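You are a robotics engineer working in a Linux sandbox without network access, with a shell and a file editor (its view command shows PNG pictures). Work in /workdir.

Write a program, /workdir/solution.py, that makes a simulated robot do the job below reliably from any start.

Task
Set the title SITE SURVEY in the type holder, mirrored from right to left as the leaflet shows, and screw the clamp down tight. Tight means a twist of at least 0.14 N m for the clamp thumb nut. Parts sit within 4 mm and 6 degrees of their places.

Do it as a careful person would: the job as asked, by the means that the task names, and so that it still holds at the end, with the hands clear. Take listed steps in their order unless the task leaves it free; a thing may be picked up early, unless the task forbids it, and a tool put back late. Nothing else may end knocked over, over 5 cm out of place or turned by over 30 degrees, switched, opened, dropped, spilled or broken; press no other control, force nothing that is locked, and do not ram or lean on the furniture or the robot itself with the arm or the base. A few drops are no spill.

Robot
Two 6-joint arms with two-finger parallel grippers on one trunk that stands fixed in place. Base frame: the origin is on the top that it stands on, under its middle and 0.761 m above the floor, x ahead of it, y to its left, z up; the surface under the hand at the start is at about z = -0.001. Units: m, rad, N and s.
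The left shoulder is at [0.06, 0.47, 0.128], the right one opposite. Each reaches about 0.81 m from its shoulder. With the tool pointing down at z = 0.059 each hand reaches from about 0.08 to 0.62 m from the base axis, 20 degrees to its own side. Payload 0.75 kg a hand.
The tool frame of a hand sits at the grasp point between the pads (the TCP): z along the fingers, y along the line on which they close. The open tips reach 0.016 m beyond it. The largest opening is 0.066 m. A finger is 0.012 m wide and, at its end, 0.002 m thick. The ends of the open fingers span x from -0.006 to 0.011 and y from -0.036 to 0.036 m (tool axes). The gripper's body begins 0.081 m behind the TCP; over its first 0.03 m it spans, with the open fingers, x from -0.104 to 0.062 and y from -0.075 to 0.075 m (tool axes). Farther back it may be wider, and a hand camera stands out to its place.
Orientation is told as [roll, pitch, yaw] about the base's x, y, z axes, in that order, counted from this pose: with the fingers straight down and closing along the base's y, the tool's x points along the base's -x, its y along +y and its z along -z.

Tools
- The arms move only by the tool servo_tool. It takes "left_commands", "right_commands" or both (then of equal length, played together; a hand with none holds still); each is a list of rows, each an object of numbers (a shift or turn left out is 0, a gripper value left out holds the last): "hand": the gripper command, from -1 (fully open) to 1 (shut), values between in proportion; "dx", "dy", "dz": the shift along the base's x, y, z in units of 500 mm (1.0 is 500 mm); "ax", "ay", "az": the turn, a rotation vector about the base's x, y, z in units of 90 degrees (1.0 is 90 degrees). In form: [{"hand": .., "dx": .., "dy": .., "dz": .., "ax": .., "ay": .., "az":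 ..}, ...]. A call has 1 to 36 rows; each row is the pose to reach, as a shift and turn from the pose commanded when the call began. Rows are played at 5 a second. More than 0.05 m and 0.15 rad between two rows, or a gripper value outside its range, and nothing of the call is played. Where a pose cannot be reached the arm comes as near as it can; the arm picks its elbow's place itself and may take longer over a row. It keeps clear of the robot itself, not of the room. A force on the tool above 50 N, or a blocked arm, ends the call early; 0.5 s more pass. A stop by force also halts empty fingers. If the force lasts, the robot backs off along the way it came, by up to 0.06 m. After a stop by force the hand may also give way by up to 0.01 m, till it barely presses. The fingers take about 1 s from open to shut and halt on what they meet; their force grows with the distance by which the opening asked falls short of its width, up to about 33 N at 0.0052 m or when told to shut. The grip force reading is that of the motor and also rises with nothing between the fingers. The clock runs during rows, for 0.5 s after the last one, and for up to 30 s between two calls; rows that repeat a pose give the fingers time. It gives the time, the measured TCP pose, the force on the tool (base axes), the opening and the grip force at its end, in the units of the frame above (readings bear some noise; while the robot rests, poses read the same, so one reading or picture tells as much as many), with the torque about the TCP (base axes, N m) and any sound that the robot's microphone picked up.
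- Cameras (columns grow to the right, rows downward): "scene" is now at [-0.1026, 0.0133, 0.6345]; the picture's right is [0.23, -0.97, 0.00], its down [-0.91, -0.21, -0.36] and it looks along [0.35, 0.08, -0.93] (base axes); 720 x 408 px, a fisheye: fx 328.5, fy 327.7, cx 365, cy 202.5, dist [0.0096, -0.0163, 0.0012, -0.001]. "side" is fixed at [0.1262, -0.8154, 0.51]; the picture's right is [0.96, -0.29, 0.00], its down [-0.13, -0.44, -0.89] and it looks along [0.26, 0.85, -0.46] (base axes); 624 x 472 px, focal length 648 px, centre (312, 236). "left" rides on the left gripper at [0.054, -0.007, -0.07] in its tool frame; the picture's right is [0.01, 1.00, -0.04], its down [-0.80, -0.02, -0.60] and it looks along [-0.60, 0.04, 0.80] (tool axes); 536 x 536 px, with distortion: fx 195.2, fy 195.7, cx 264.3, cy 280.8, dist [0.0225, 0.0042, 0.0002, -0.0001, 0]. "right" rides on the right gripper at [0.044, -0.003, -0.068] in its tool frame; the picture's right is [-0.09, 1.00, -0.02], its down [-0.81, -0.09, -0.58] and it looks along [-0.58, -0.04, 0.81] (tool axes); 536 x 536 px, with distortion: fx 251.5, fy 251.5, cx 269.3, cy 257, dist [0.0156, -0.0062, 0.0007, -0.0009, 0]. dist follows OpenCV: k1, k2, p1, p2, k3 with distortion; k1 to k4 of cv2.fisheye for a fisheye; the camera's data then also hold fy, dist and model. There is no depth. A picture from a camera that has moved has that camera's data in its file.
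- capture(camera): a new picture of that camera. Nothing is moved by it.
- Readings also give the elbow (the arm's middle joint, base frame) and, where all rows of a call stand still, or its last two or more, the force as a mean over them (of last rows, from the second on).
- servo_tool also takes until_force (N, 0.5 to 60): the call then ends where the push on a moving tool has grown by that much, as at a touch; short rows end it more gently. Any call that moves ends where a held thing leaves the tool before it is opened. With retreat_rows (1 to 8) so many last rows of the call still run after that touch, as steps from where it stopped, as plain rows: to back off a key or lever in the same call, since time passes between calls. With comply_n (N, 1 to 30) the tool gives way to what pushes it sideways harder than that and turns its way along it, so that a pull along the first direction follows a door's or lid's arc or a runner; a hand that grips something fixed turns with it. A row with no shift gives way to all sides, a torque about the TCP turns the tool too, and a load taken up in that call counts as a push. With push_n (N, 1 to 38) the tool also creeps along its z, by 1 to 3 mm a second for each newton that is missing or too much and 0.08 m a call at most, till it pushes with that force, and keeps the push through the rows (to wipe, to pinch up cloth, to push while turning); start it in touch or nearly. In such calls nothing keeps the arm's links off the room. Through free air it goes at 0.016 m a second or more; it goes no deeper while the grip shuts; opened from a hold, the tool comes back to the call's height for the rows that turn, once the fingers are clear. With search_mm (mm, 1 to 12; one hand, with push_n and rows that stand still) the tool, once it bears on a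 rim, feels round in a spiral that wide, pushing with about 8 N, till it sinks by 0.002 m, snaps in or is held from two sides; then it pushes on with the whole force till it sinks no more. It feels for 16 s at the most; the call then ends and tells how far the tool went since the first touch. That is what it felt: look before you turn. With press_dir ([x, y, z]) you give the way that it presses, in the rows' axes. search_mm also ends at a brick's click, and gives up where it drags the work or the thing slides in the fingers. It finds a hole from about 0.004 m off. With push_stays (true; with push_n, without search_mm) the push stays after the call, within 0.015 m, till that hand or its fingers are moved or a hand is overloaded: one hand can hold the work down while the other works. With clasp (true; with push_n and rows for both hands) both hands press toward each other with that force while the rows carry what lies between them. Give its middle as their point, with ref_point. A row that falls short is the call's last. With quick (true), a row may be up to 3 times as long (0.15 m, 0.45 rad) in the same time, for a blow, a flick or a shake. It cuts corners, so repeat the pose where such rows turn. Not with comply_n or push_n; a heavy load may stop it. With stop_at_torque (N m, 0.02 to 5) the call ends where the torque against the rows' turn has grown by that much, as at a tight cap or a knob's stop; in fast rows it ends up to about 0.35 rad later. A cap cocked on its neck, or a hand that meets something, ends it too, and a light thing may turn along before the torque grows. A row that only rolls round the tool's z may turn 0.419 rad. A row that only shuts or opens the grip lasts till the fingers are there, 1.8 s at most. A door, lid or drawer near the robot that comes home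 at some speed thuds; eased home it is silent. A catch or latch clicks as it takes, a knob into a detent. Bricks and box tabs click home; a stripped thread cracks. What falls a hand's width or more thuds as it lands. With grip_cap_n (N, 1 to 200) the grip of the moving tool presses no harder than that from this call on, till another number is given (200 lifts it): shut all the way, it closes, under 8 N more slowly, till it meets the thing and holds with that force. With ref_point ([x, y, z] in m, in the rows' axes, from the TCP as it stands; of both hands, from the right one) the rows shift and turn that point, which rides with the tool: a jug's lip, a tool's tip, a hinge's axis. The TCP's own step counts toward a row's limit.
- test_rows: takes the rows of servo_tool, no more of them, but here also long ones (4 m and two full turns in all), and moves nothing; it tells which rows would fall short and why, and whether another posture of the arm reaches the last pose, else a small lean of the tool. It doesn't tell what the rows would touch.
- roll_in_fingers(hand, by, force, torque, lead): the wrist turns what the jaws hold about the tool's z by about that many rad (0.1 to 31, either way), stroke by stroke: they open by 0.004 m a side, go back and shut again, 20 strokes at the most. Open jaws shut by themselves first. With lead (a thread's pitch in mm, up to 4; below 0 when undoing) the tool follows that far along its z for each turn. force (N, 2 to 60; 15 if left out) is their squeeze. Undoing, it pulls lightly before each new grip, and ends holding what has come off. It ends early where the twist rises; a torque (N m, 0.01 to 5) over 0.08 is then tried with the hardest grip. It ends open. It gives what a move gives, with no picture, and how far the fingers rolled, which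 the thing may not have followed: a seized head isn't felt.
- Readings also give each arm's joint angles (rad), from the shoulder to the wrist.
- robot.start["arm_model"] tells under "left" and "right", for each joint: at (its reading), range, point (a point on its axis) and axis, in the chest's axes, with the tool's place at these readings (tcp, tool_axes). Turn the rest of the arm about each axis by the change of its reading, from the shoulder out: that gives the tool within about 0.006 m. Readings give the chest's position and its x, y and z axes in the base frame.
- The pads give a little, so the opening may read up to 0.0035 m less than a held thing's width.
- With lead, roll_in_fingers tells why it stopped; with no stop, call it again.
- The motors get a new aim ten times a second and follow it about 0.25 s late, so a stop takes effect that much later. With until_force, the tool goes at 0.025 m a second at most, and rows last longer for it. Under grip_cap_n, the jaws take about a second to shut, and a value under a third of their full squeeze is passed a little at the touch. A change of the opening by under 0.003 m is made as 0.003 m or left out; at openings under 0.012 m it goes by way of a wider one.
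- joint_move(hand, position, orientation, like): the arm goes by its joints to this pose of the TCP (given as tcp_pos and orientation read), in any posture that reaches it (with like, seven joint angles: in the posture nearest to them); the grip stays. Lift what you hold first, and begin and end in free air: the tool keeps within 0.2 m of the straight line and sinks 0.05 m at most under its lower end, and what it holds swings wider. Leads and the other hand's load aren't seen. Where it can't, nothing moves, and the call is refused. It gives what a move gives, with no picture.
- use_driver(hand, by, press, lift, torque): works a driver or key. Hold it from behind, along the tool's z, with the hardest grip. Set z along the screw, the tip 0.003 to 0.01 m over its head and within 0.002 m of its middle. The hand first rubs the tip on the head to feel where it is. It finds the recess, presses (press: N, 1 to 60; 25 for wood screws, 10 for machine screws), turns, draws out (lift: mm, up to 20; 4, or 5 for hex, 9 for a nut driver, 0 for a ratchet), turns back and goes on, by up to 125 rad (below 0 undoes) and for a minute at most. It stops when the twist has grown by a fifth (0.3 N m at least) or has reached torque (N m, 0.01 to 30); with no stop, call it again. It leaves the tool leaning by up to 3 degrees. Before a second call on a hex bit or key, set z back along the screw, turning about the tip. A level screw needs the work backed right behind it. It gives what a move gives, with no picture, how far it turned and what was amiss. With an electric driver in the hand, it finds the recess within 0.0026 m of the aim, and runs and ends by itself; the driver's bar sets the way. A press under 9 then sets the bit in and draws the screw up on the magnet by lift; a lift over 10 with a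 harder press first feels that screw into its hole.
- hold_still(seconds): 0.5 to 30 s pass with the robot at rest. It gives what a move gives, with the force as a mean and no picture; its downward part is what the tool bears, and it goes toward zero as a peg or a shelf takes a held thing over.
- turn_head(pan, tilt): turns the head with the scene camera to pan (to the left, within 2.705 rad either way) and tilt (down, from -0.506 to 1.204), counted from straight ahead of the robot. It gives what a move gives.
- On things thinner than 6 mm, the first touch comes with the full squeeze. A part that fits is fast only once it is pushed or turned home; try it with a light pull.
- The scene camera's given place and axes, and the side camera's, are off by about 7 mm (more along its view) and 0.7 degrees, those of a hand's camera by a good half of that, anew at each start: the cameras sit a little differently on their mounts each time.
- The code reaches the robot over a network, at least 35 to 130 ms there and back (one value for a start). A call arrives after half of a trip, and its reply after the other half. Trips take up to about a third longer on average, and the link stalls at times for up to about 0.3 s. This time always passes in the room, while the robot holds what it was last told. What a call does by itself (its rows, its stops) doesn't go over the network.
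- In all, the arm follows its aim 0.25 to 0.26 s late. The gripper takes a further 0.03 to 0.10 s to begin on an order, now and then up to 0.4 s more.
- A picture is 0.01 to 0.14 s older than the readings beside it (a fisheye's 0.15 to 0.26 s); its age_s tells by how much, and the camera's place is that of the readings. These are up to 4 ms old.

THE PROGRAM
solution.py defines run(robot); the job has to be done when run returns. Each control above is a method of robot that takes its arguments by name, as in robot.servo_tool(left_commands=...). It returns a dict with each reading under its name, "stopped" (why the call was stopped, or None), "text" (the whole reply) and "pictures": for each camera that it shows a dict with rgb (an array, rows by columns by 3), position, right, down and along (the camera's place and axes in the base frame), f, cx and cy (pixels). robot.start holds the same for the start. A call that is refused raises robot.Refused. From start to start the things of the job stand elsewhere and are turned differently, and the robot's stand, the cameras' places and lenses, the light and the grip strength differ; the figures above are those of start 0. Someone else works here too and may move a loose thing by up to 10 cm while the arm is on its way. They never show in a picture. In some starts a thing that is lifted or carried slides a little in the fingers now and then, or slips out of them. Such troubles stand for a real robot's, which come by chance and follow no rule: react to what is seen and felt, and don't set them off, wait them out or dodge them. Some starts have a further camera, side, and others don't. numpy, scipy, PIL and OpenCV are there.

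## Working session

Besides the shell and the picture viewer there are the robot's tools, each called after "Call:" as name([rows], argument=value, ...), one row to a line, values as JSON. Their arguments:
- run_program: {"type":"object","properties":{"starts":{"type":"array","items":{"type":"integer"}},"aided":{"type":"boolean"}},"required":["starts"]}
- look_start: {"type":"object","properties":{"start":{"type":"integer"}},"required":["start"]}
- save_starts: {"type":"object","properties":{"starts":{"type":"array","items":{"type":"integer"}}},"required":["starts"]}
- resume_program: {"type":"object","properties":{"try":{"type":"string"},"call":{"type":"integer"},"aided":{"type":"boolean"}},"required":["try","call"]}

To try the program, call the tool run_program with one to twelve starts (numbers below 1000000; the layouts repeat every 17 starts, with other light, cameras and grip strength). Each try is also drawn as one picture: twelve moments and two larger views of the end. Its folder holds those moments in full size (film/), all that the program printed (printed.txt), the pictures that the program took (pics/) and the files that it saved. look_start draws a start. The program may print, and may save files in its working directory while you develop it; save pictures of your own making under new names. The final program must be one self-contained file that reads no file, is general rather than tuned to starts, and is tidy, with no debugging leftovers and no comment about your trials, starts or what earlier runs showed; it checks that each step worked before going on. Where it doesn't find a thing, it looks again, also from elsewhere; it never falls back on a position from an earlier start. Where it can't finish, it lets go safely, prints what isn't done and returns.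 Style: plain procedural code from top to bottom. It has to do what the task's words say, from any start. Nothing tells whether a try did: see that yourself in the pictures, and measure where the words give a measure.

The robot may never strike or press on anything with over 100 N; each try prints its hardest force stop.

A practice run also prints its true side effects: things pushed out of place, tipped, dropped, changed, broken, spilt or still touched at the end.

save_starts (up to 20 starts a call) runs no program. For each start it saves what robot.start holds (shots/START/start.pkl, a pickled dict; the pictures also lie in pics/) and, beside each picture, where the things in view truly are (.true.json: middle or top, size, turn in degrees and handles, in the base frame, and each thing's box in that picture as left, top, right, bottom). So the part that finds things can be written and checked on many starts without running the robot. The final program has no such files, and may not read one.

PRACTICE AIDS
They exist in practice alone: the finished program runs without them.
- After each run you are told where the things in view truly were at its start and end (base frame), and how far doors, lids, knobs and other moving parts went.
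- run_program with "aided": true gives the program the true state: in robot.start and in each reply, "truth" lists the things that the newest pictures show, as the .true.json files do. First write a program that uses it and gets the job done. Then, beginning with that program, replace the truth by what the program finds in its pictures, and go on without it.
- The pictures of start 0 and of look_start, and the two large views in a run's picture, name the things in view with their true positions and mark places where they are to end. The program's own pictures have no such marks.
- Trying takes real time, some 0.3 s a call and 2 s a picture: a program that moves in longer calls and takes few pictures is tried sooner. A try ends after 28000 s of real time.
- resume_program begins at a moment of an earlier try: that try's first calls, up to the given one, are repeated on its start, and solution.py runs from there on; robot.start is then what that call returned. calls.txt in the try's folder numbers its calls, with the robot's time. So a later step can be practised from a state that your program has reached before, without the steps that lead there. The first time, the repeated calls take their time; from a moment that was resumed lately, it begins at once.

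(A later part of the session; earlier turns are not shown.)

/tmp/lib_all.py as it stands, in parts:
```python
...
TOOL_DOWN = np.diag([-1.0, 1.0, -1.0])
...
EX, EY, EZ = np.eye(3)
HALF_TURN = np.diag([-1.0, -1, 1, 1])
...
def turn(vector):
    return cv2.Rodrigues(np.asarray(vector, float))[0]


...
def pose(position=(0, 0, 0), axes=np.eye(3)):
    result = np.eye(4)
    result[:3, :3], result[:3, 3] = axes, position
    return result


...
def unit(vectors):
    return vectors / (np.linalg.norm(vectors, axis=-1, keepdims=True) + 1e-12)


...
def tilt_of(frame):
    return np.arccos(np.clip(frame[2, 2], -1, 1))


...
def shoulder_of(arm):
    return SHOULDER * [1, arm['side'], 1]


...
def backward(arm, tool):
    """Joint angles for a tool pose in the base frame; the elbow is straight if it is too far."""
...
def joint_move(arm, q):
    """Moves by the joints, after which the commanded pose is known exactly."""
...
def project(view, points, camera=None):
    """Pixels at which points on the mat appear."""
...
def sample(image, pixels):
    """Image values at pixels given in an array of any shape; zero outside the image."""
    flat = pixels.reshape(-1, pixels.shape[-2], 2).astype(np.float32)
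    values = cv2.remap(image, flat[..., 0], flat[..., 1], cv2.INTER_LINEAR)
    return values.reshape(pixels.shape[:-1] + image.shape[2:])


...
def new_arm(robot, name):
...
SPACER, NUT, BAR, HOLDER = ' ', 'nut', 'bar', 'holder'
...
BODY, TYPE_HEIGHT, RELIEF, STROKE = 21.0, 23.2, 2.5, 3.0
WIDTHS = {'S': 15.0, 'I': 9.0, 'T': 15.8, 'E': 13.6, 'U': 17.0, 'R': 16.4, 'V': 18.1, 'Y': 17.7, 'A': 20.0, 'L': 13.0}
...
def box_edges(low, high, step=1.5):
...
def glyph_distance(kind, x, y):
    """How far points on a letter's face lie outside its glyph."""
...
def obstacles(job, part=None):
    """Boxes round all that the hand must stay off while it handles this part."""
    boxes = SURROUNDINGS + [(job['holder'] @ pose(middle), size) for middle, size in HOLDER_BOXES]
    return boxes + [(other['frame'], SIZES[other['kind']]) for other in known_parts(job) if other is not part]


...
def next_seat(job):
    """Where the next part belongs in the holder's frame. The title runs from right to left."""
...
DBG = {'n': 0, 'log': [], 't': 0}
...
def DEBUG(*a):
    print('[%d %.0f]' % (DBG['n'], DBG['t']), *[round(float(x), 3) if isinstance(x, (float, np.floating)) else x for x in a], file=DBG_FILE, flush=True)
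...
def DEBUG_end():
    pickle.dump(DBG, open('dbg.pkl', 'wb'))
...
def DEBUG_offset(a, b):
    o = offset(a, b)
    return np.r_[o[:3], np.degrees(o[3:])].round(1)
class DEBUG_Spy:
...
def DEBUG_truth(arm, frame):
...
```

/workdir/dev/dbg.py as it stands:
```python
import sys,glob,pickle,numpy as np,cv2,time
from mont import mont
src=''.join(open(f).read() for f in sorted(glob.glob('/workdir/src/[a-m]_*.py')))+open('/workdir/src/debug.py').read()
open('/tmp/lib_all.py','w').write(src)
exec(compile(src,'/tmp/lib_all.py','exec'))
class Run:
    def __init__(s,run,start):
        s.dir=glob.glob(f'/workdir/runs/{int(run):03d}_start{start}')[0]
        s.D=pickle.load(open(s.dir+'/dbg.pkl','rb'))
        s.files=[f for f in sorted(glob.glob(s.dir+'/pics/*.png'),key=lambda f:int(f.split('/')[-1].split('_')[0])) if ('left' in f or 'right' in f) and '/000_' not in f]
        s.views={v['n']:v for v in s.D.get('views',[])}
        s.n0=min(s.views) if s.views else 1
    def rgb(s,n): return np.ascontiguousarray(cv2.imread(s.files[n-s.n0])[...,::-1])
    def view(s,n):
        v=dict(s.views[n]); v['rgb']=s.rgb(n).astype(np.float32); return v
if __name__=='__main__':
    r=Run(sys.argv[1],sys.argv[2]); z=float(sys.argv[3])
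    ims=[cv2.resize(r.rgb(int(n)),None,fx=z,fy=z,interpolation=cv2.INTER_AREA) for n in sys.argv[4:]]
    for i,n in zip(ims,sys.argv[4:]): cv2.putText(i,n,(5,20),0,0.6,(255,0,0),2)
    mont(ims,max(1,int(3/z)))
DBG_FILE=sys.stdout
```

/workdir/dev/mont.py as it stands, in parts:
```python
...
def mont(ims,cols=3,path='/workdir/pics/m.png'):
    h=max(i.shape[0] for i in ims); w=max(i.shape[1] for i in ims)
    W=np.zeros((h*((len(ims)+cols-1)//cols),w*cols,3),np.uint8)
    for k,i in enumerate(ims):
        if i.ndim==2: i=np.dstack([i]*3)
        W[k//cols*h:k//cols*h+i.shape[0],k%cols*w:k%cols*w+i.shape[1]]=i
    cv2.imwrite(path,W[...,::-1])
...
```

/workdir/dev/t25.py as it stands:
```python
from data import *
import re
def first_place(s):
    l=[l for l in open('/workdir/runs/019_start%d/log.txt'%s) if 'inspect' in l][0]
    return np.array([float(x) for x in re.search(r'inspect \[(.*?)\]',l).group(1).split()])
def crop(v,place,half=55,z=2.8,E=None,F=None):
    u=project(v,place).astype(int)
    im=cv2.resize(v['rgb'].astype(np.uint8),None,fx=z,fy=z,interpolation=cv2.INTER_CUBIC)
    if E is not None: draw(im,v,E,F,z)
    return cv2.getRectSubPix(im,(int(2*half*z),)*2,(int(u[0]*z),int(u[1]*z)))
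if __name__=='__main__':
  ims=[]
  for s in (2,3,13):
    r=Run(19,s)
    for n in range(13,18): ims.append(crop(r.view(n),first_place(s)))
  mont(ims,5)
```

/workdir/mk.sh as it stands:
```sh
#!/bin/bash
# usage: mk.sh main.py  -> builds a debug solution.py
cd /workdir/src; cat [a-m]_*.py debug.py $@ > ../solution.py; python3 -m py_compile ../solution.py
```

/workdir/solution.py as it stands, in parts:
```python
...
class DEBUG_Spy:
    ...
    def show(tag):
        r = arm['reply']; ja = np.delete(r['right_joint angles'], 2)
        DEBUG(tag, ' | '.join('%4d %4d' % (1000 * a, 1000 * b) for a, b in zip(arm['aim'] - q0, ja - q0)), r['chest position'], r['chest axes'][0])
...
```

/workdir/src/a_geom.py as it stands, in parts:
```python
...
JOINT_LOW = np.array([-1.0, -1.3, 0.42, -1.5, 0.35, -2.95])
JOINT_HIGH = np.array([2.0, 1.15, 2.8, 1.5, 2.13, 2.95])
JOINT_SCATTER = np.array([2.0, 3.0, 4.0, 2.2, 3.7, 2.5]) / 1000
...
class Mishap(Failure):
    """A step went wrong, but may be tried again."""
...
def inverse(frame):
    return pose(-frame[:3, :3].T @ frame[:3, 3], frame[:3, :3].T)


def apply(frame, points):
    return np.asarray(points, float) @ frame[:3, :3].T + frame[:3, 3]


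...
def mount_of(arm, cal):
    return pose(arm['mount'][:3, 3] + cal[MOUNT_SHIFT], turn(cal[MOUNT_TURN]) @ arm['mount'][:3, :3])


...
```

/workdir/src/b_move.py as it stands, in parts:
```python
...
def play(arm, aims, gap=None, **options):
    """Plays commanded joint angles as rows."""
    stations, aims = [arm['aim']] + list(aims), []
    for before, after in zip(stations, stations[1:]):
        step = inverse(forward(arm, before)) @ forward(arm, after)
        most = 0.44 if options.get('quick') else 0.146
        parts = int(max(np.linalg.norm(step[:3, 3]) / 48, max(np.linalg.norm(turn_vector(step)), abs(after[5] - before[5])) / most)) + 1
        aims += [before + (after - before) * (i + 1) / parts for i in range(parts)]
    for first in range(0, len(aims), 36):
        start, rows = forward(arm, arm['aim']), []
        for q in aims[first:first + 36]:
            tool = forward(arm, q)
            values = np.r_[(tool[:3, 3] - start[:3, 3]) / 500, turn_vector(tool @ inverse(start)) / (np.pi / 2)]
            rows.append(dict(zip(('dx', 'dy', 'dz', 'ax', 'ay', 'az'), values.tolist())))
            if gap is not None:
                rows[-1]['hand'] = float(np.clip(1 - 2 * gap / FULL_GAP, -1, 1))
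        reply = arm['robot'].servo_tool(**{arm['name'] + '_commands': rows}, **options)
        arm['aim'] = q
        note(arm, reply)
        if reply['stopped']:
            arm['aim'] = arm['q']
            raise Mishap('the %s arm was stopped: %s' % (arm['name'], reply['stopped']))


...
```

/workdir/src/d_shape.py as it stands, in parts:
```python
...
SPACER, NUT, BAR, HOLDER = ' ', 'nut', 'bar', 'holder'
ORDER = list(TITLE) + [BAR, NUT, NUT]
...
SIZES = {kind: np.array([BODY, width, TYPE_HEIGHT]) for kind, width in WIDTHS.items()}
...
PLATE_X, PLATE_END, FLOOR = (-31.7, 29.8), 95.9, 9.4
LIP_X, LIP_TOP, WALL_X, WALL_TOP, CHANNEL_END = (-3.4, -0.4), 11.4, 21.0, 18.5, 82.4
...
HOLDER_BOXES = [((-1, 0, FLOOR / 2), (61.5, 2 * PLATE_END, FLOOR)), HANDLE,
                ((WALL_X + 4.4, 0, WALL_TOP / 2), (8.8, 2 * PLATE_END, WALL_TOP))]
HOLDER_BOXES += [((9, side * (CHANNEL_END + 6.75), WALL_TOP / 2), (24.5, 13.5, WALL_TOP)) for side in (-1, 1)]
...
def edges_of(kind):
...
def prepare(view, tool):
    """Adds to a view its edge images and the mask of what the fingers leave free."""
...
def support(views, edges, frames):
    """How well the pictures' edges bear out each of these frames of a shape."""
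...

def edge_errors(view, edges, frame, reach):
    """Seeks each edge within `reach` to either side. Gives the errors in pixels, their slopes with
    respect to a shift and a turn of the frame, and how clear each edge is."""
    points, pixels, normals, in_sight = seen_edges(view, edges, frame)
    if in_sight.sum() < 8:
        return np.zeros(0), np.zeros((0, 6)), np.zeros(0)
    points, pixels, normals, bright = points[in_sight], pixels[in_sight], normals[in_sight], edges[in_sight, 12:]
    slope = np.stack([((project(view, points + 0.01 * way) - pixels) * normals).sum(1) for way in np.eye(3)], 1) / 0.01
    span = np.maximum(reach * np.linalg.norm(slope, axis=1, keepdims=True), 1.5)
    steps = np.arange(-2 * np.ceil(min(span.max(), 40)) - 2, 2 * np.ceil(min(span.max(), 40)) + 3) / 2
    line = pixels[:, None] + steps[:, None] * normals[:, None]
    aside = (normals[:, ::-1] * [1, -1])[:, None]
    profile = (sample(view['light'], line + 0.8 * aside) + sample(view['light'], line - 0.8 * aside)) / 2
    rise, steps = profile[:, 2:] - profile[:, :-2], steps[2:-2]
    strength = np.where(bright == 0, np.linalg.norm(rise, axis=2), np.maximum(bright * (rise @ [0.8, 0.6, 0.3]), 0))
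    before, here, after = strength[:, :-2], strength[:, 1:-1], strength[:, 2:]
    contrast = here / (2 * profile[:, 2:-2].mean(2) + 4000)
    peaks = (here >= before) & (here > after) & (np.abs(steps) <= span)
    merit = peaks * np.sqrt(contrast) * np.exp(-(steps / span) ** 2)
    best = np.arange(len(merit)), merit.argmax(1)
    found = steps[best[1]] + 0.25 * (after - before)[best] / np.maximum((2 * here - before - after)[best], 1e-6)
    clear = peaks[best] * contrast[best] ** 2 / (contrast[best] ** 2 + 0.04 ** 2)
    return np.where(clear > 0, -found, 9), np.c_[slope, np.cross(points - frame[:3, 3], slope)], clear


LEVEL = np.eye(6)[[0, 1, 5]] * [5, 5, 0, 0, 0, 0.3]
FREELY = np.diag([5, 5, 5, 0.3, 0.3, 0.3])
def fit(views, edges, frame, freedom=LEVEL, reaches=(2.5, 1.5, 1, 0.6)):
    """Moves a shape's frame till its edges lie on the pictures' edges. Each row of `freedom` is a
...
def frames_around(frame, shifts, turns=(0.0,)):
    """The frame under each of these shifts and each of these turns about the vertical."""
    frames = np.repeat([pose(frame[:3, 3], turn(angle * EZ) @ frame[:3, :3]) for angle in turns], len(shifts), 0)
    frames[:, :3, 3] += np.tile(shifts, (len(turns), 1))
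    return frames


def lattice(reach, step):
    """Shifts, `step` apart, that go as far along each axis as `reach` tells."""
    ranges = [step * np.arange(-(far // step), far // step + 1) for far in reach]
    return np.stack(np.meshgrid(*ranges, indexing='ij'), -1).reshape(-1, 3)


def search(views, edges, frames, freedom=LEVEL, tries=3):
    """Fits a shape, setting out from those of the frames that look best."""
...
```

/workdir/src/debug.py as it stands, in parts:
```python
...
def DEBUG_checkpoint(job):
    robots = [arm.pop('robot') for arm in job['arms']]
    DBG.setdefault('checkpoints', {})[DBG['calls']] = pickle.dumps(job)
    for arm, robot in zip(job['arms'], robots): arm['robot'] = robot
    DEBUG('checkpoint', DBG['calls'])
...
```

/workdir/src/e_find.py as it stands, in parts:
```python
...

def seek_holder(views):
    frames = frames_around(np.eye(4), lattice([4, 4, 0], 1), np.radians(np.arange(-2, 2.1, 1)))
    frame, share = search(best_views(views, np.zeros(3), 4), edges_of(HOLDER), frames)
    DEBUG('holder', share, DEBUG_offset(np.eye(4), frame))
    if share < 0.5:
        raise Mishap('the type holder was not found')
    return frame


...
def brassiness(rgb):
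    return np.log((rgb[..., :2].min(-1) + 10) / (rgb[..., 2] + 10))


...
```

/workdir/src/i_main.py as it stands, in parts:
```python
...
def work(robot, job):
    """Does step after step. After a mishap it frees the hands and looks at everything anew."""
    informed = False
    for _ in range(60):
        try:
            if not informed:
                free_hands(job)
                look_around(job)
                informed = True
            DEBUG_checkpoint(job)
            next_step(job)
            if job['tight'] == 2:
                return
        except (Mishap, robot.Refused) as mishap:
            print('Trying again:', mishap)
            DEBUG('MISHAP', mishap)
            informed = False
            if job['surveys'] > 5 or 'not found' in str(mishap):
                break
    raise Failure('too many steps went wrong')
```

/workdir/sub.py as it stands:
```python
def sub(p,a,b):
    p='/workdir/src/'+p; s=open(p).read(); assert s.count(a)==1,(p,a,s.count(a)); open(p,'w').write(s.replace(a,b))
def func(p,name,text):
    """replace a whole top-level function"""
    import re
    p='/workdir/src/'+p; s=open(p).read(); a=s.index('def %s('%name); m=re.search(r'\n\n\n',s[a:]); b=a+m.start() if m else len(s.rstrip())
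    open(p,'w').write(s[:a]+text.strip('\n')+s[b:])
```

View /workdir/pics/m.png

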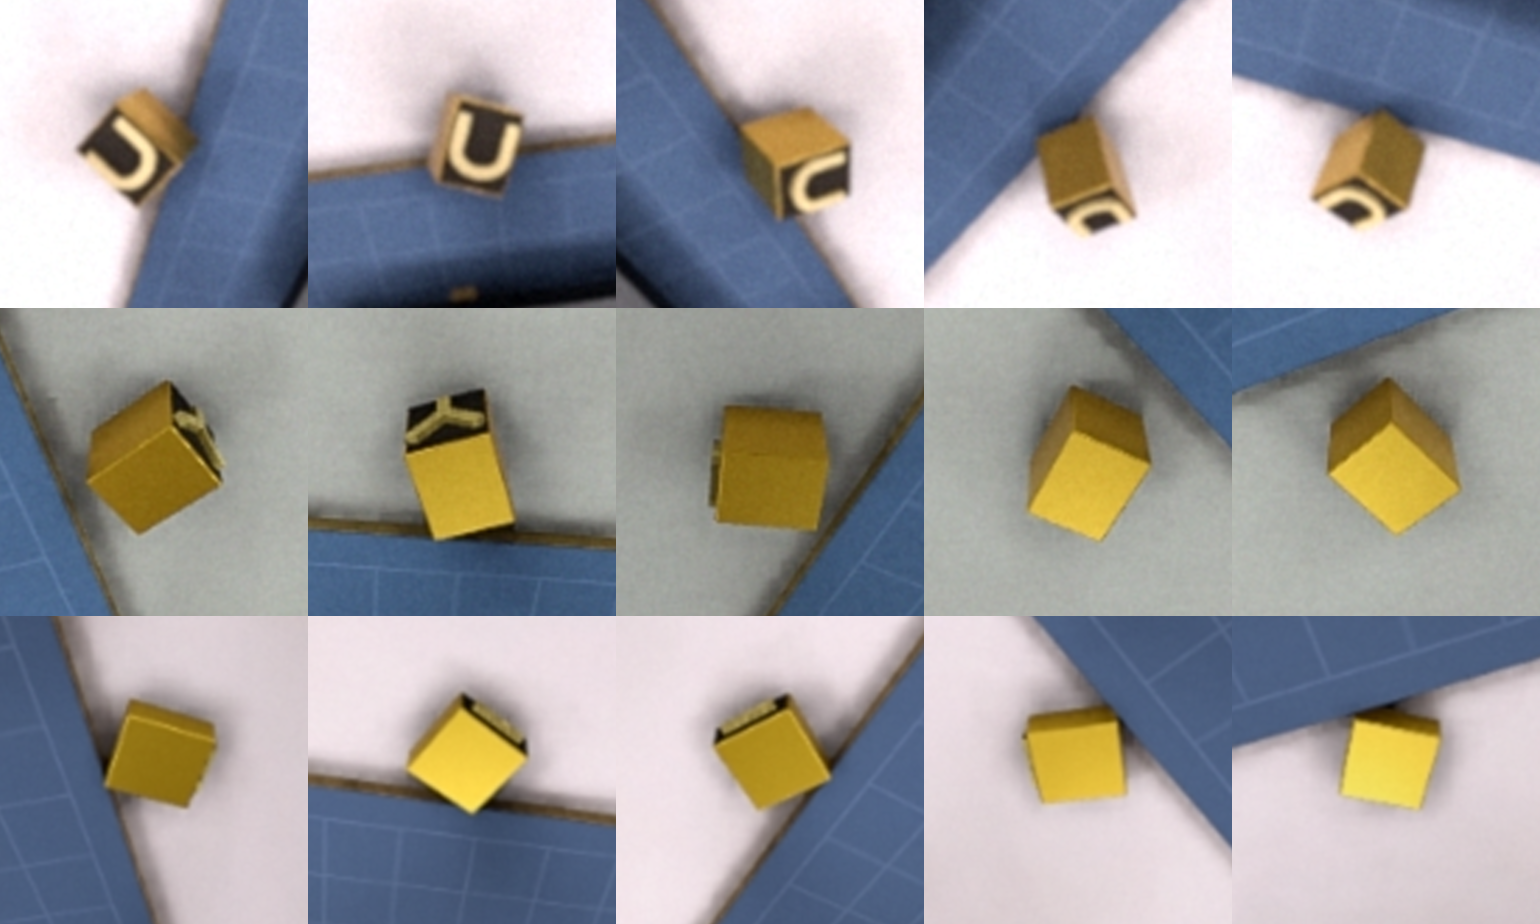

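```bash
cd /workdir; cat > src/x_ik.py <<'E'
def run(robot):
    robot = DEBUG_Spy(robot)
    arms = [new_arm(robot, name) for name in ('left', 'right')]
    for arm in arms:
        joint_move(arm, arm['parked'])
    arm = arms[1]
    out = unit(np.array([1, 0.6, 0]))
    for roll in (-2.8, -2.1, -1.4, -0.7, 0, 1.4, 2.8):
        q = backward(arm, pose(shoulder_of(arm) * [1, 1, 0] + 280 * out + 120 * EZ, TOOL_DOWN)); q[5] = roll
        joint_move(arm, q)
        for z in (25, 80, 150):
            r = robot.test_rows(right_commands=[dict(dx=-out[0] * 5 * i / 500, dy=-out[1] * 5 * i / 500, dz=(z - 120) / 500) for i in range(1, 37)])
            DEBUG(roll, z, r['text'][:300].replace('\n', ' / '), list(r) if roll == 0 else '')
    DEBUG_end()
E
./mk.sh x_ik.py; grep -a REPLY runs/019_start2/log.txt | head -3 | cut -c1-400
```

```text
[18 68] REPLY None ["right hand out of reach, approached as far as the arm can: row 4 (row 4: the arm would meet the robot's body; short by 0.002 m and 0.087 rad)"]
[19 71] REPLY None ["right hand out of reach, approached as far as the arm can: row 13 (row 13: the arm would meet the robot's body; short by 0.002 m and 0.105 rad)"]
[20 74] REPLY None ['right hand out of reach, approached as far as the arm can: row 7 (row 7: joint 6 at its end (1 is at the shoulder); short by 0.002 m and 0.087 rad)']
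```

Call:
run_program(starts=[2], aided=true)

```text
start 2: the program ran to its end; ended at 17 s after 30 calls; force stops 0; side effects: none; picture: runs/021_start2/film.png
truly, at the start (base frame, m): brass s letter middle [0.253, 0.007, 0.01], turned 5.0 degrees; brass i letter middle [0.416, 0.092, 0.01], turned -137.0 degrees; brass t letter middle [0.51, 0.145, 0.01], turned 89.0 degrees; brass e letter middle [0.4, -0.223, 0.01], turned 21.0 degrees; word spacer middle [0.252, 0.115, 0.008], turned -134.0 degrees; brass s letter middle [0.254, -0.161, 0.01], turned 45.0 degrees; brass u letter middle [0.219, -0.071, 0.007], turned 65.0 degrees; brass r letter middle [0.427, -0.353, 0.01], turned -37.0 degrees; brass v letter middle [0.362, 0.263, 0.01], turned 58.0 degrees; brass e letter middle [0.229, -0.219, 0.01], turned 129.0 degrees; brass y letter middle [0.327, 0.253, 0.01], turned -152.0 degrees; type clamp bar middle [0.289, -0.049, 0.008], turned -91.0 degrees; clamp thumb nut middle [0.333, 0.075, 0.008], turned 121.0 degrees; clamp thumb nut middle [0.318, -0.378, 0.008], turned 75.0 degrees; type holder middle [0.439, -0.051, 0.013], turned -91.0 degrees; type job board middle [0.393, -0.05, -0.001], turned -91.0 degrees
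truly, at the end (base frame, m): brass s letter middle [0.253, 0.007, 0.01], turned 5.0 degrees; brass i letter middle [0.416, 0.092, 0.01], turned -137.0 degrees; brass t letter middle [0.51, 0.145, 0.01], turned 89.0 degrees; brass e letter middle [0.4, -0.223, 0.01], turned 21.0 degrees; word spacer middle [0.252, 0.115, 0.008], turned -134.0 degrees; brass s letter middle [0.254, -0.161, 0.01], turned 45.0 degrees; brass u letter middle [0.219, -0.071, 0.007], turned 65.0 degrees; brass r letter middle [0.427, -0.353, 0.01], turned -37.0 degrees; brass v letter middle [0.362, 0.263, 0.01], turned 58.0 degrees; brass e letter middle [0.229, -0.219, 0.01], turned 129.0 degrees; brass y letter middle [0.327, 0.253, 0.01], turned -152.0 degrees; type clamp bar middle [0.289, -0.049, 0.008], turned -91.0 degrees; clamp thumb nut middle [0.333, 0.075, 0.008], turned 121.0 degrees; clamp thumb nut middle [0.318, -0.378, 0.008], turned 75.0 degrees; brass l letter middle [0.346, -0.312, 0.009], turned -91.0 degrees; brass a letter middle [0.481, -0.209, 0.011], turned -91.0 degrees
```

```bash
cd /workdir; cat runs/021_start2/log.txt | cut -c1-200
```

```text
[0 7] -2.8 25 right hand would fall short: row 27, 28, 29, 30, 31, 32, 33, 34, 35, 36 (row 27: the arm would meet the robot's body; short by 0.005 m and 0.0 rad; no clear posture reaches the last pose
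[0 7] -2.8 80 right hand would fall short: row 31, 32, 33, 34, 35, 36 (row 31: the arm would meet the robot's body; short by 0.003 m and 0.0 rad; no clear posture reaches the last pose from here) 
[0 7] -2.8 150 every row is in reach 
[0 8] -2.1 25 right hand would fall short: row 21, 22, 23, 24, 25, 26, 27, 28, 29, 30, 31, 32, 33, 34, 35, 36 (row 21: the arm would meet the robot's body; short by 0.007 m and 0.0 rad; no clear postu
[0 8] -2.1 80 right hand would fall short: row 26, 27, 28, 29, 30, 31, 32, 33, 34, 35, 36 (row 26: the arm would meet the robot's body; short by 0.007 m and 0.0 rad; no clear posture reaches the last 
[0 8] -2.1 150 every row is in reach 
[0 10] -1.4 25 right hand would fall short: row 21, 22, 23, 24, 25, 26, 27, 28, 29, 30, 31, 32, 33, 34, 35, 36 (row 21: the arm would meet the robot's body; short by 0.004 m and 0.0 rad; no clear post
[0 10] -1.4 80 right hand would fall short: row 25, 26, 27, 28, 29, 30, 31, 32, 33, 34, 35, 36 (row 25: the arm would meet the robot's body; short by 0.007 m and 0.0 rad; no clear posture reaches the 
[0 10] -1.4 150 every row is in reach 
[0 11] -0.7 25 right hand would fall short: row 23, 24, 25, 26, 27, 28, 29, 30, 31, 32, 33, 34, 35, 36 (row 23: the arm would meet the robot's body; short by 0.007 m and 0.0 rad; no clear posture reac
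[0 11] -0.7 80 right hand would fall short: row 27, 28, 29, 30, 31, 32, 33, 34, 35, 36 (row 27: the arm would meet the robot's body; short by 0.006 m and 0.0 rad; no clear posture reaches the last pos
[0 11] -0.7 150 every row is in reach 
[0 13] 0 25 right hand would fall short: row 30, 31, 32, 33, 34, 35, 36 (row 30: the arm would meet the robot's body; short by 0.005 m and 0.0 rad; no clear posture reaches the last pose from here) ['
[0 13] 0 80 right hand would fall short: row 33, 34, 35, 36 (row 33: the arm would meet the robot's body; short by 0.007 m and 0.0 rad; no clear posture reaches the last pose from here) ['stopped', 't
[0 13] 0 150 every row is in reach ['stopped', 'text', 'every row is in reach', 'truth', 'pictures']
[0 15] 1.4 25 right hand would fall short: row 21, 22, 23, 24, 25, 26, 27, 28, 29, 30, 31, 32, 33, 34, 35, 36 (row 21: the arm would meet the robot's body; short by 0.005 m and 0.0 rad; no clear postu
[0 15] 1.4 80 right hand would fall short: row 25, 26, 27, 28, 29, 30, 31, 32, 33, 34, 35, 36 (row 25: the arm would meet the robot's body; short by 0.007 m and 0.0 rad; no clear posture reaches the l
[0 15] 1.4 150 every row is in reach 
[0 17] 2.8 25 right hand would fall short: row 27, 28, 29, 30, 31, 32, 33, 34, 35, 36 (row 27: the arm would meet the robot's body; short by 0.006 m and 0.0 rad; no clear posture reaches the last pose
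[0 17] 2.8 80 right hand would fall short: row 31, 32, 33, 34, 35, 36 (row 31: the arm would meet the robot's body; short by 0.007 m and 0.0 rad; no clear posture reaches the last pose from here) 
[0 17] 2.8 150 every row is in reach 
```

```bash
cd /workdir; cp -r src old/src_v2; python3 - <<'E'
from sub import *
sub('a_geom.py','1.15, 2.8, 1.5','1.15, 2.66, 1.5')
sub('b_move.py','''        if reply['stopped']:
            arm['aim'] = arm['q']
            raise Mishap('the %s arm was stopped: %s' % (arm['name'], reply['stopped']))''','''        if reply['stopped'] or 'out of reach' in reply['text']:
            arm['aim'] = arm['q']
            raise Mishap('the %s arm was stopped: %s' % (arm['name'], reply['stopped'] or 'out of reach'))''')
sub('d_shape.py','''                ((WALL_X + 4.4, 0, WALL_TOP / 2), (8.8, 2 * PLATE_END, WALL_TOP))]''','''                ((WALL_X + 4.4, 0, WALL_TOP / 2), (8.8, 2 * PLATE_END, WALL_TOP)),
                ((np.mean(LIP_X), 0, LIP_TOP / 2), (np.ptp(LIP_X), 2 * PLATE_END, LIP_TOP))]''')
sub('d_shape.py','''def edge_errors(view''','''def unhidden(view, points):
    """Which points are not behind one of the boxes that the view is known to show."""
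    sight = unit(view['camera'][:3, 3] - points)
    result = np.ones(len(points), bool)
    for frame, size in view.get('boxes', ()):
        walls = np.outer([-0.5, 0.5], size)[:, None] - apply(inverse(frame), points + 1.5 * sight)
        enters, leaves = np.sort(walls / (sight @ frame[:3, :3] + 1e-9), 0)
        result &= np.maximum(enters.max(1), 0) > leaves.min(1)
    return result


def edge_errors(view''')
sub('d_shape.py','''    if in_sight.sum() < 8:''','''    in_sight &= unhidden(view, points)
    if in_sight.sum() < 8:''')
E
cd dev; cat > t26.py <<'E'
from t25 import *
def pv(r,n):
    v=r.view(n); prepare(v,v['camera']@inverse(mount_of(v['arm'],v['arm']['cal']))); return v
def job_at(r,n):
    cs=[(int(re.match(r'\[(\d+)',l).group(1)),int(l.split()[-1])) for l in open(r.dir+'/log.txt') if 'checkpoint' in l]
    return pickle.loads(r.D['checkpoints'][[c for m,c in cs if m<n][-1]])
def tru(r,n,F):
    DBG['truth']=r.D['truths'][n]
    for m in r.D['truths']:
        for t in r.D['truths'][m]:
            if t['name']=='type job board' and (m<=n or 'board' not in DBG): DBG['board']=t['centre']
    return DEBUG_truth(r.views[n]['arm'],F)
if __name__=='__main__':
  ims=[]
  for s in (0,1,2,3,4):
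    r=Run(19,s)
    for l in open(r.dir+'/log.txt'):
        if ' SET ' not in l: continue
        n=int(re.match(r'\[(\d+)',l).group(1)); job=job_at(r,n); kind=ORDER[len(job['mounted'])]
        if kind!=' ' and s not in (0,1): continue
        boxes=obstacles(dict(job,parts=[]))[3:]
        V=[dict(pv(r,m),boxes=boxes) for m in (n-1,n)]
        job['holder'],hs=fit([dict(v,boxes=boxes+[(job['holder']@next_seat(job),SIZES[kind])]) for v in V], edges_of(HOLDER), job['holder'], LEVEL / [5, 5, 1, 1, 1, 30], (2, 1, 0.6))
        slot=job['holder']@next_seat(job)
        F,sh=search(V,edges_of(kind),frames_around(slot, lattice([3, 3, 2], 1)),FREELY * [1, 1, 0.3, 0.2, 0.2, 1])
        G,sg=search(V,edges_of(kind),frames_around(slot, lattice([0, 5, 0], 0.5)),np.diag([0.15,5,0.15,0.005,0.005,0.005]),2)
        print(s,n,repr(kind),'%.2f | %.2f'%(hs,sh),DEBUG_offset(slot,F),'%.2f'%sg,DEBUG_offset(slot,G),tru(r,n,slot))
        if kind==' ': ims+=[crop(v,slot[:3,3],45,3.2,edges_of(kind)[unhidden(v,apply(G,edges_of(kind)[:,:3]))],G) for v in V]
  mont(ims,5)
E
python3 t26.py | sed 's/  */ /g; s/\[ /[/g; s/ \]/]/g; s/-0\. /0 /g; s/\. / /g'
```

```text
0 19 'S' 0.84 | 0.83 [-0.4 0.3 0.4 -0.3 -1.3 -0.1] 0.76 [-0.3 0.2 0 0 -0.2 -0.] TRUE s [-1.2 0.3 0.3] yaw 0 tilt 0
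0 26 'I' 0.91 | 0.87 [0.2 0 0.4 -0.7 -1.3 -0.3] 0.84 [0 0 0 0 0 -0.] TRUE i [0.6 -0.2 0.3] yaw 0 tilt 0
0 33 'T' 0.90 | 0.85 [0.1 -0.2 0.3 -0.4 -1.3 -0.4] 0.84 [0 -0.1 0.1 0 0 -0.] TRUE t [0.1 -0.6 0.3] yaw 0 tilt 0
0 53 'E' 0.84 | 0.85 [-0.5 0.4 0.6 -0.8 -0.7 0.8] 0.76 [-0.3 0.5 0.1 -0.1 -0.3 0.] TRUE e [-1 0 0.3] yaw 0 tilt 0
0 60 ' ' 0.90 | 0.78 [0.3 0.4 0.1 0 -1.5 -0.3] 0.77 [0 0.4 0 0 0 -0.] TRUE word spacer [-0.8 0.9 0.4] yaw 0 tilt 0
0 67 'S' 0.86 | 0.85 [-0.3 -0.2 0.5 -0.2 -0.7 -0.2] 0.82 [-0.2 -0.2 0.1 0 -0.1 -0.] TRUE s [-0.5 -0.5 0.3] yaw 179 tilt 0
0 74 'U' 0.87 | 0.88 [-0.1 0.1 0.5 -0.4 -0.8 -0.8] 0.85 [-0.1 0.2 0.1 0 -0.1 -0.] TRUE u [-0.6 0.5 0.3] yaw 0 tilt 0
0 81 'R' 0.86 | 0.84 [-0.8 -0.1 0.6 -0.4 -0.2 0.4] 0.74 [-0.3 -0.1 0.1 -0.1 -0.2 0.] TRUE r [-0.5 -0.4 0.3] yaw 0 tilt 0
0 88 'V' 0.90 | 0.87 [-0.2 -0.2 0.6 -0.1 -1.2 -0.1] 0.85 [0 -0.4 0 0 -0.1 -0.] TRUE v [-1.2 -0.1 0.3] yaw 0 tilt 0
0 95 'E' 0.91 | 0.88 [-0.5 0.5 0.7 -0.3 0.5 -0.5] 0.85 [-0.1 0.3 0.1 0 -0.1 -0.] TRUE e [-1.5 0.4 0.3] yaw 0 tilt 0
0 102 'Y' 0.92 | 0.87 [0.2 -0.5 0.3 0.8 -1.4 0.3] 0.85 [0 -0.6 0.1 0 0 0.] TRUE y [-0.8 -0.5 0.3] yaw 0 tilt 0
1 19 'S' 0.85 | 0.84 [-0.1 2 0.4 0.2 -1.2 -1.1] 0.81 [-0.1 2 0 0 -0.1 -0.] TRUE s [-1.4 1.7 0.6] yaw -1 tilt 0
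1 26 'S' 0.85 | 0.85 [0 0.7 0.4 0.3 -1 0.2] 0.83 [-0.1 0.7 0.1 0 -0.1 0.] TRUE s [-0.3 0.6 0.6] yaw 0 tilt 0
1 33 'I' 0.85 | 0.86 [0.2 -0.3 0.3 0 -1 -0.8] 0.84 [0 -0.3 0 0 0 -0.] TRUE i [-1.2 -0.2 0.6] yaw 179 tilt 0
1 40 'T' 0.84 | 0.86 [0.1 0.1 0.4 0.1 -1.7 -0.6] 0.82 [0 0.1 0.1 0 -0.1 -0.] TRUE t [-1 -0.4 0.6] yaw 0 tilt 0
1 47 'E' 0.85 | 0.84 [0 -0.1 0.5 -0.2 -1 -0.] 0.81 [-0.1 -0.1 0.1 0 -0.1 -0.] TRUE e [-0.7 -0.1 0.6] yaw 0 tilt 0
1 54 ' ' 0.85 | 0.68 [0.1 -0.2 -0.8 -0.8 1.1 1.2] 0.65 [0 -0.1 0 0 0 0.] TRUE word spacer [-0.5 -0.1 0.6] yaw 0 tilt 0
2 93 ' ' 0.85 | 0.70 [-0.5 3 1.1 0.2 -0.8 1.9] 0.62 [0 2.8 0 0 0 0.] TRUE word spacer [-1 2.2 0.] yaw 181 tilt 0
2 100 ' ' 0.84 | 0.41 [-0.8 0.4 2.4 -0.5 1 -0.2] 0.31 [0 2.9 0 0 0 -0.] TRUE word spacer [-7.4 6.3 3.2] yaw 185 tilt 75
3 64 ' ' 0.87 | 0.73 [0.6 -0.3 -0.4 -0.4 -0.6 0.2] 0.71 [0 -0.3 0 0 0 0.] TRUE word spacer [-0.3 0.2 0.7] yaw 180 tilt 0
```

View /workdir/pics/m.png

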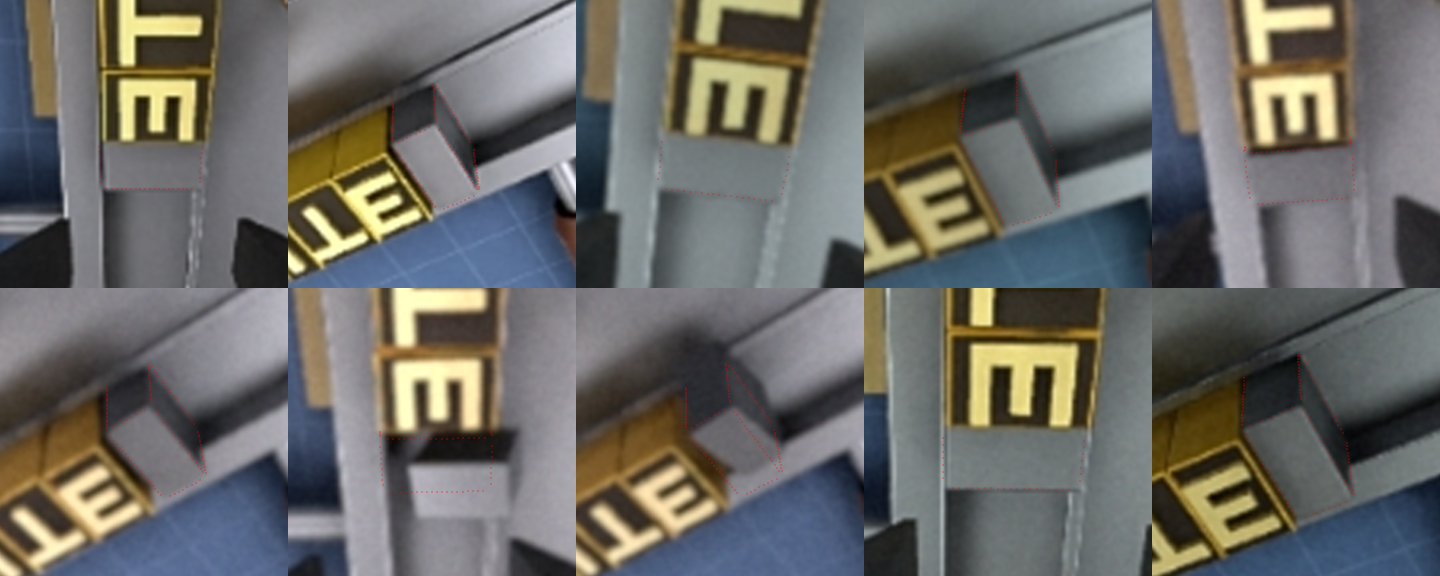

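```bash
cd /workdir; python3 - <<'E'
from sub import *
sub('e_find.py','''def seek_holder(views):''','''def random_rests(size, place, floors, count=40000):
    """Frames of a box that rests near this place on one of these floors, half of them flat on a face."""
    chance = np.random.default_rng(0)
    axes = Rotation.from_quat(chance.normal(size=(count, 4))).as_matrix()
    faces = np.array([np.roll(np.eye(3), k, 0) for k in range(3)])[chance.integers(3, size=count // 2)]
    axes[::2] = Rotation.from_rotvec(np.outer(chance.uniform(0, np.pi, count // 2), EZ)).as_matrix() @ faces
    frames = np.tile(np.eye(4), (count, 1, 1))
    frames[:, :3, :3] = axes
    frames[:, :2, 3] = place[:2] + chance.normal(0, 5, (count, 2))
    frames[:, 2, 3] = chance.choice(floors, count) + np.abs(axes[:, 2]) @ size / 2
    return frames


def glyph_likeness(views, kind, frame):
    """How well the view that faces a letter best shows its glyph; None if no view faces it."""
    face = lattice([BODY / 2 - 1.5, WIDTHS[kind] / 2 - 1, 0], 0.5) + (TYPE_HEIGHT - RELIEF) / 2 * EZ
    facing = [unit(view['camera'][:3, 3] - apply(frame, face.mean(0))) @ frame[:3, 2] for view in views]
    if max(facing) < 0.15:
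        return None
    view = views[np.argmax(facing)]
    seen = sample(view['rgb'][..., 0], project(view, apply(frame, face)))
    shade = -np.tanh(glyph_distance(kind, face[:, 0], face[:, 1]) - 0.7)
    return np.corrcoef(seen, shade)[0, 1] * seen.std() / np.hypot(seen.std(), 8)


def tumbled_part(views, place, kind, floors):
    """The best fit of this letter or of the spacer in any attitude: its frame and a measure of trust."""
    relief = RELIEF * EZ * (kind != SPACER)
    size = SIZES[kind] - relief
    body, share = search(views, box_edges(-size / 2, size / 2), random_rests(size, place, floors), FREELY, 12)
    if kind == SPACER:
        colour = np.mean([sample(view['rgb'], project(view, body[None, :3, 3]))[0] for view in views], 0)
        return body, share * (brassiness(colour) < 0.3)
    frames = [body @ pose(axes=turn(quarters * np.pi / 2 * EY)) @ way @ pose(relief / 2)
              for quarters in range(4) for way in (np.eye(4), HALF_TURN)]
    likeness = [glyph_likeness(views, kind, frame) or 0.3 for frame in frames]
    DEBUG('tumbled', kind, share, np.round(likeness, 2))
    return frames[np.argmax(likeness)], share + 0.3 * (max(likeness) - 0.3)


def seek_holder(views):''')
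E
cd dev; cat > t27.py <<'E'
from t26 import *
import dbg; dbg.DBG_FILE=sys.stdout
ims=[]
for s,kinds in ((2,'UVR'),(3,'YVU'),(13,'I ')):
    r=Run(19,s); V=[pv(r,n) for n in range(13,18)]; p=first_place(s)
    for k in kinds:
        t=time.time(); F,sh=tumbled_part(V,p,k,[0,-6]); print(s,repr(k),'%.2f'%sh,DEBUG_offset(np.eye(4),F),'tilt %.0f'%np.degrees(tilt_of(F)),tru(r,17,F),'%.1fs'%(time.time()-t))
        if k==kinds[0]: ims+=[crop(v,p,40,3.5,edges_of(k),F) for v in V]; print([round(float(fit([v],edges_of(k),F)[1]),2) for v in V])
mont(ims,5)
E
python3 t27.py | sed 's/  */ /g; s/\[ /[/g; s/ \]/]/g; s/-0\. /0 /g; s/\. / /g'
```

```text
Traceback (most recent call last):
  File "/workdir/dev/t27.py", line 7, in <module>
    t=time.time(); F,sh=tumbled_part(V,p,k,[0,-6]); print(s,repr(k),'%.2f'%sh,DEBUG_offset(np.eye(4),F),'tilt %.0f'%np.degrees(tilt_of(F)),tru(r,17,F),'%.1fs'%(time.time()-t))
                        ~~~~~~~~~~~~^^^^^^^^^^^^^^
  File "/tmp/lib_all.py", line 919, in tumbled_part
    body, share = search(views, box_edges(-size / 2, size / 2), random_rests(size, place, floors), FREELY, 12)
                  ~~~~~~^^^^^^^^^^^^^^^^^^^^^^^^^^^^^^^^^^^^^^^^^^^^^^^^^^^^^^^^^^^^^^^^^^^^^^^^^^^^^^^^^^^^^^
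  File "/tmp/lib_all.py", line 779, in search
    scores = support(views, edges[::max(len(edges) // 60, 1)], frames)
  File "/tmp/lib_all.py", line 694, in support
    _, pixels, normals, in_sight = seen_edges(view, edges, frames)
                                   ~~~~~~~~~~^^^^^^^^^^^^^^^^^^^^^
  File "/tmp/lib_all.py", line 686, in seen_edges
    in_sight = (facing > np.where(edges[:, 12] == 0, 0.08, 0.3)) & (sample(view['free'], pixels) > 0.9)
                                                                    ~~~~~~^^^^^^^^^^^^^^^^^^^^^^
  File "/tmp/lib_all.py", line 364, in sample
    values = cv2.remap(image, flat[..., 0], flat[..., 1], cv2.INTER_LINEAR)
cv2.error: OpenCV(4.12.0) /io/opencv/modules/imgproc/src/imgwarp.cpp:1713: error: (-215:Assertion failed) dst.cols < SHRT_MAX && dst.rows < SHRT_MAX && src.cols < SHRT_MAX && src.rows < SHRT_MAX in function 'remap'
```

View /workdir/pics/m.png

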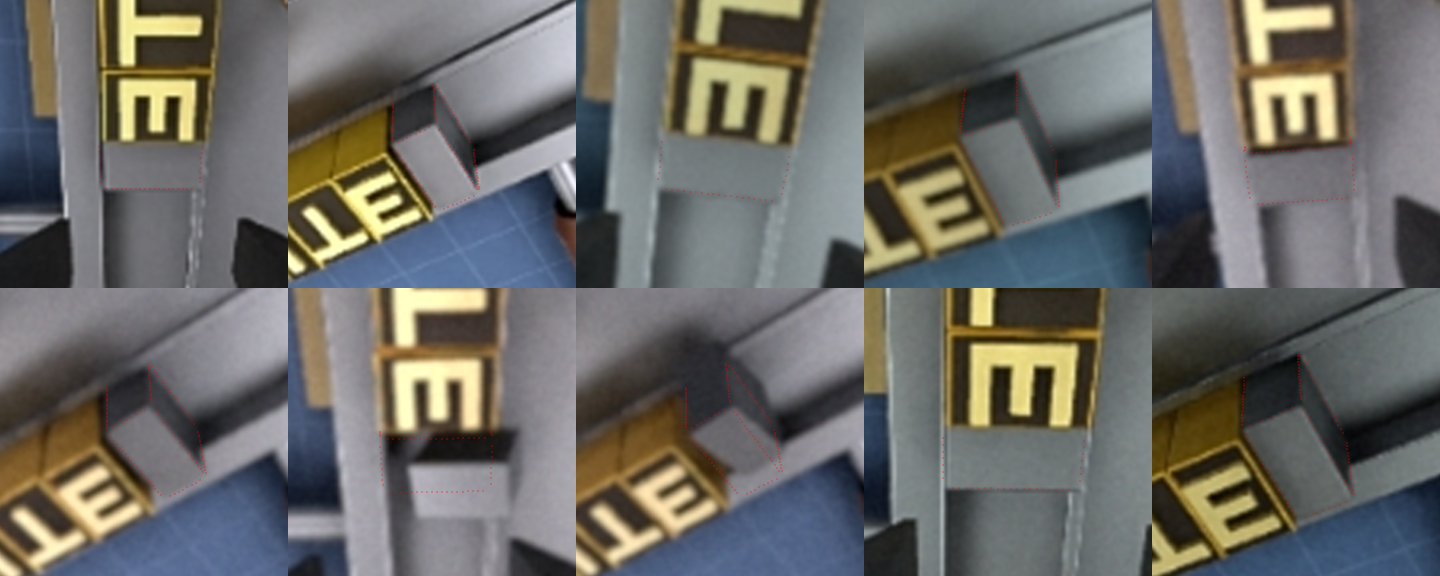

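```bash
cd /workdir; python3 - <<'E'
from sub import *
sub('d_shape.py','''    scores = support(views, edges[::max(len(edges) // 60, 1)], frames)
''','''    sparse = edges[::max(len(edges) // 60, 1)]
    scores = np.concatenate([support(views, sparse, frames[i:i + 1000]) for i in range(0, len(frames), 1000)])
''')
E
cd dev; python3 t27.py | sed 's/  */ /g; s/\[ /[/g; s/ \]/]/g; s/-0\. /0 /g; s/\. / /g'
```

```text
[0 0] tumbled U 0.72 [0.25 0.9 0.03 0.15 0.3 0.3 0.3 0.3]
2 'U' 0.90 [-181.4 -24.4 9.1 -29.4 6.9 152.5] tilt 22 TRUE u [-0.4 0.9 -0.7] yaw 155 tilt 24 2.4s
[0.77, 0.75, 0.75, 0.72, 0.74]
[0 0] tumbled V 0.63 [-0.24 0.42 -0.16 0.22 0.3 0.3 0.3 0.3]
2 'V' 0.66 [-181.3 -24.3 9.3 -29 8.3 153.4] tilt 22 TRUE u [-0.6 0.8 -1.] yaw 155 tilt 24 2.4s
[0 0] tumbled R 0.706 [0.1 0.5 0.3 0.3 0.3 0.3 0.24 0.14]
2 'R' 0.77 [-181.5 -24.3 9 -4.3 -21.9 -25.3] tilt 22 TRUE u [-0.4 0.9 -0.6] yaw 155 tilt 24 2.3s
[0 0] tumbled Y 0.764 [0.15 -0.09 -0.13 0.25 0.3 0.3 0.86 -0.32]
3 'Y' 0.93 [-194.6 96.5 4.4 17 -89.3 16.1] tilt 91 TRUE y [0.2 1.2 0.7] yaw 21 tilt 90 2.3s
[0.79, 0.75, 0.73, 0.73, 0.79]
[0 0] tumbled V 0.713 [0.13 0.02 -0.04 0.15 0.3 0.3 0.65 -0.27]
3 'V' 0.82 [-194.7 96.5 4.4 17.3 -89.2 16.7] tilt 90 TRUE y [0.2 1.2 0.7] yaw 21 tilt 90 2.4s
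[0 0] tumbled U 0.785 [-0.09 0.08 0.18 -0.09 0.3 0.3 -0.1 -0.33]
3 'U' 0.78 [-193.4 96.9 3 -31.9 176.5 0.6] tilt 179 TRUE y [-1 0.8 2.2] yaw 21 tilt 90 2.4s
[0 0] tumbled I 0.763 [-0.23 -0.23 0.43 0.43 -0.49 -0.49 -0.23 -0.23]
13 'I' 0.80 [-185.4 214.9 -1.7 -82.2 -44.9 47.4] tilt 90 TRUE i [-2.6 -3.1 -0.4] yaw 194 tilt 90 3.6s
[0.65, 0.55, 0.55, 0.81, 0.71]
13 ' ' 0.00 [-184.6 213.7 -2.4 30.6 112.3 107.6] tilt 92 TRUE i [-3.4 -1.9 0.4] yaw 194 tilt 90 3.7s
```

```bash
cd /workdir; python3 - <<'E'
from sub import *
func('e_find.py','glyph_likeness','''
def glyph_likeness(views, kind, frame):
    """How well the view that faces a letter best shows its raised glyph; None if no view faces it."""
    face = lattice([BODY / 2 - 1.5, WIDTHS[kind] / 2 - 1, 0], 0.5) + (TYPE_HEIGHT / 2 - RELIEF) * EZ
    sights = [unit(apply(inverse(frame), view['camera'][:3, 3]) - face.mean(0)) for view in views]
    sight, view = max(zip(sights, views), key=lambda pair: pair[0][2])
    if sight[2] < 0.15:
        return None
    seen = sample(view['rgb'][..., 0], project(view, apply(frame, face)))
    passing = np.linspace(face, face + RELIEF * sight / sight[2], 6)
    shade = -np.tanh(glyph_distance(kind, passing[..., 0], passing[..., 1]).min(0))
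    return np.mean(seen * (shade - shade.mean())) / (shade.std() * np.hypot(seen.std(), 8))
''')
E
cd dev; sed -i "s/    DBG\['truth'\]=r.D\['truths'\]\[n\]/    DBG['truth']=r.D['truths'][n]; DBG.pop('board',None)/" t26.py; python3 t27.py | sed 's/  */ /g; s/\[ /[/g; s/ \]/]/g; s/-0\. /0 /g; s/\. / /g'
```

```text
[0 0] tumbled U 0.72 [0.28 0.93 -0.11 -0.06 0.3 0.3 0.3 0.3]
2 'U' 0.91 [-181.4 -24.4 9.1 -29.4 6.9 152.5] tilt 22 TRUE u [-0.4 0.9 -0.7] yaw 155 tilt 24 2.4s
[0.77, 0.75, 0.75, 0.72, 0.74]
[0 0] tumbled V 0.63 [-0.23 0.37 -0.23 0.14 0.3 0.3 0.3 0.3]
2 'V' 0.65 [-181.3 -24.3 9.3 -29 8.3 153.4] tilt 22 TRUE u [-0.6 0.8 -1.] yaw 155 tilt 24 2.4s
[0 0] tumbled R 0.706 [0.12 0.51 0.3 0.3 0.3 0.3 0.02 -0.11]
2 'R' 0.77 [-181.5 -24.3 9 -4.3 -21.9 -25.3] tilt 22 TRUE u [-0.4 0.9 -0.6] yaw 155 tilt 24 2.3s
[0 0] tumbled Y 0.764 [0.22 -0.06 -0.47 0.04 0.3 0.3 0.9 -0.18]
3 'Y' 0.94 [-194.6 96.5 4.4 17 -89.3 16.1] tilt 91 TRUE y [0.2 1.2 0.7] yaw 21 tilt 90 2.4s
[0.79, 0.75, 0.73, 0.73, 0.79]
[0 0] tumbled V 0.713 [0.17 0.05 -0.29 -0.17 0.3 0.3 0.72 -0.13]
3 'V' 0.84 [-194.7 96.5 4.4 17.3 -89.2 16.7] tilt 90 TRUE y [0.2 1.2 0.7] yaw 21 tilt 90 2.4s
[0 0] tumbled U 0.785 [-0.02 0.19 0.08 -0.38 0.3 0.3 0.05 -0.03]
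3 'U' 0.78 [-193.4 96.9 3 -31.9 176.5 0.6] tilt 179 TRUE y [-1 0.8 2.2] yaw 21 tilt 90 2.4s
[0 0] tumbled I 0.763 [-0.25 -0.25 0.49 0.49 -0.63 -0.63 -0.52 -0.52]
13 'I' 0.82 [-185.4 214.9 -1.7 -82.2 -44.9 47.4] tilt 90 TRUE i [-2.6 -3.1 -0.4] yaw 194 tilt 90 3.7s
[0.65, 0.55, 0.55, 0.81, 0.71]
13 ' ' 0.00 [-184.6 213.7 -2.4 30.6 112.3 107.6] tilt 92 TRUE i [-3.4 -1.9 0.4] yaw 194 tilt 90 3.9s
```

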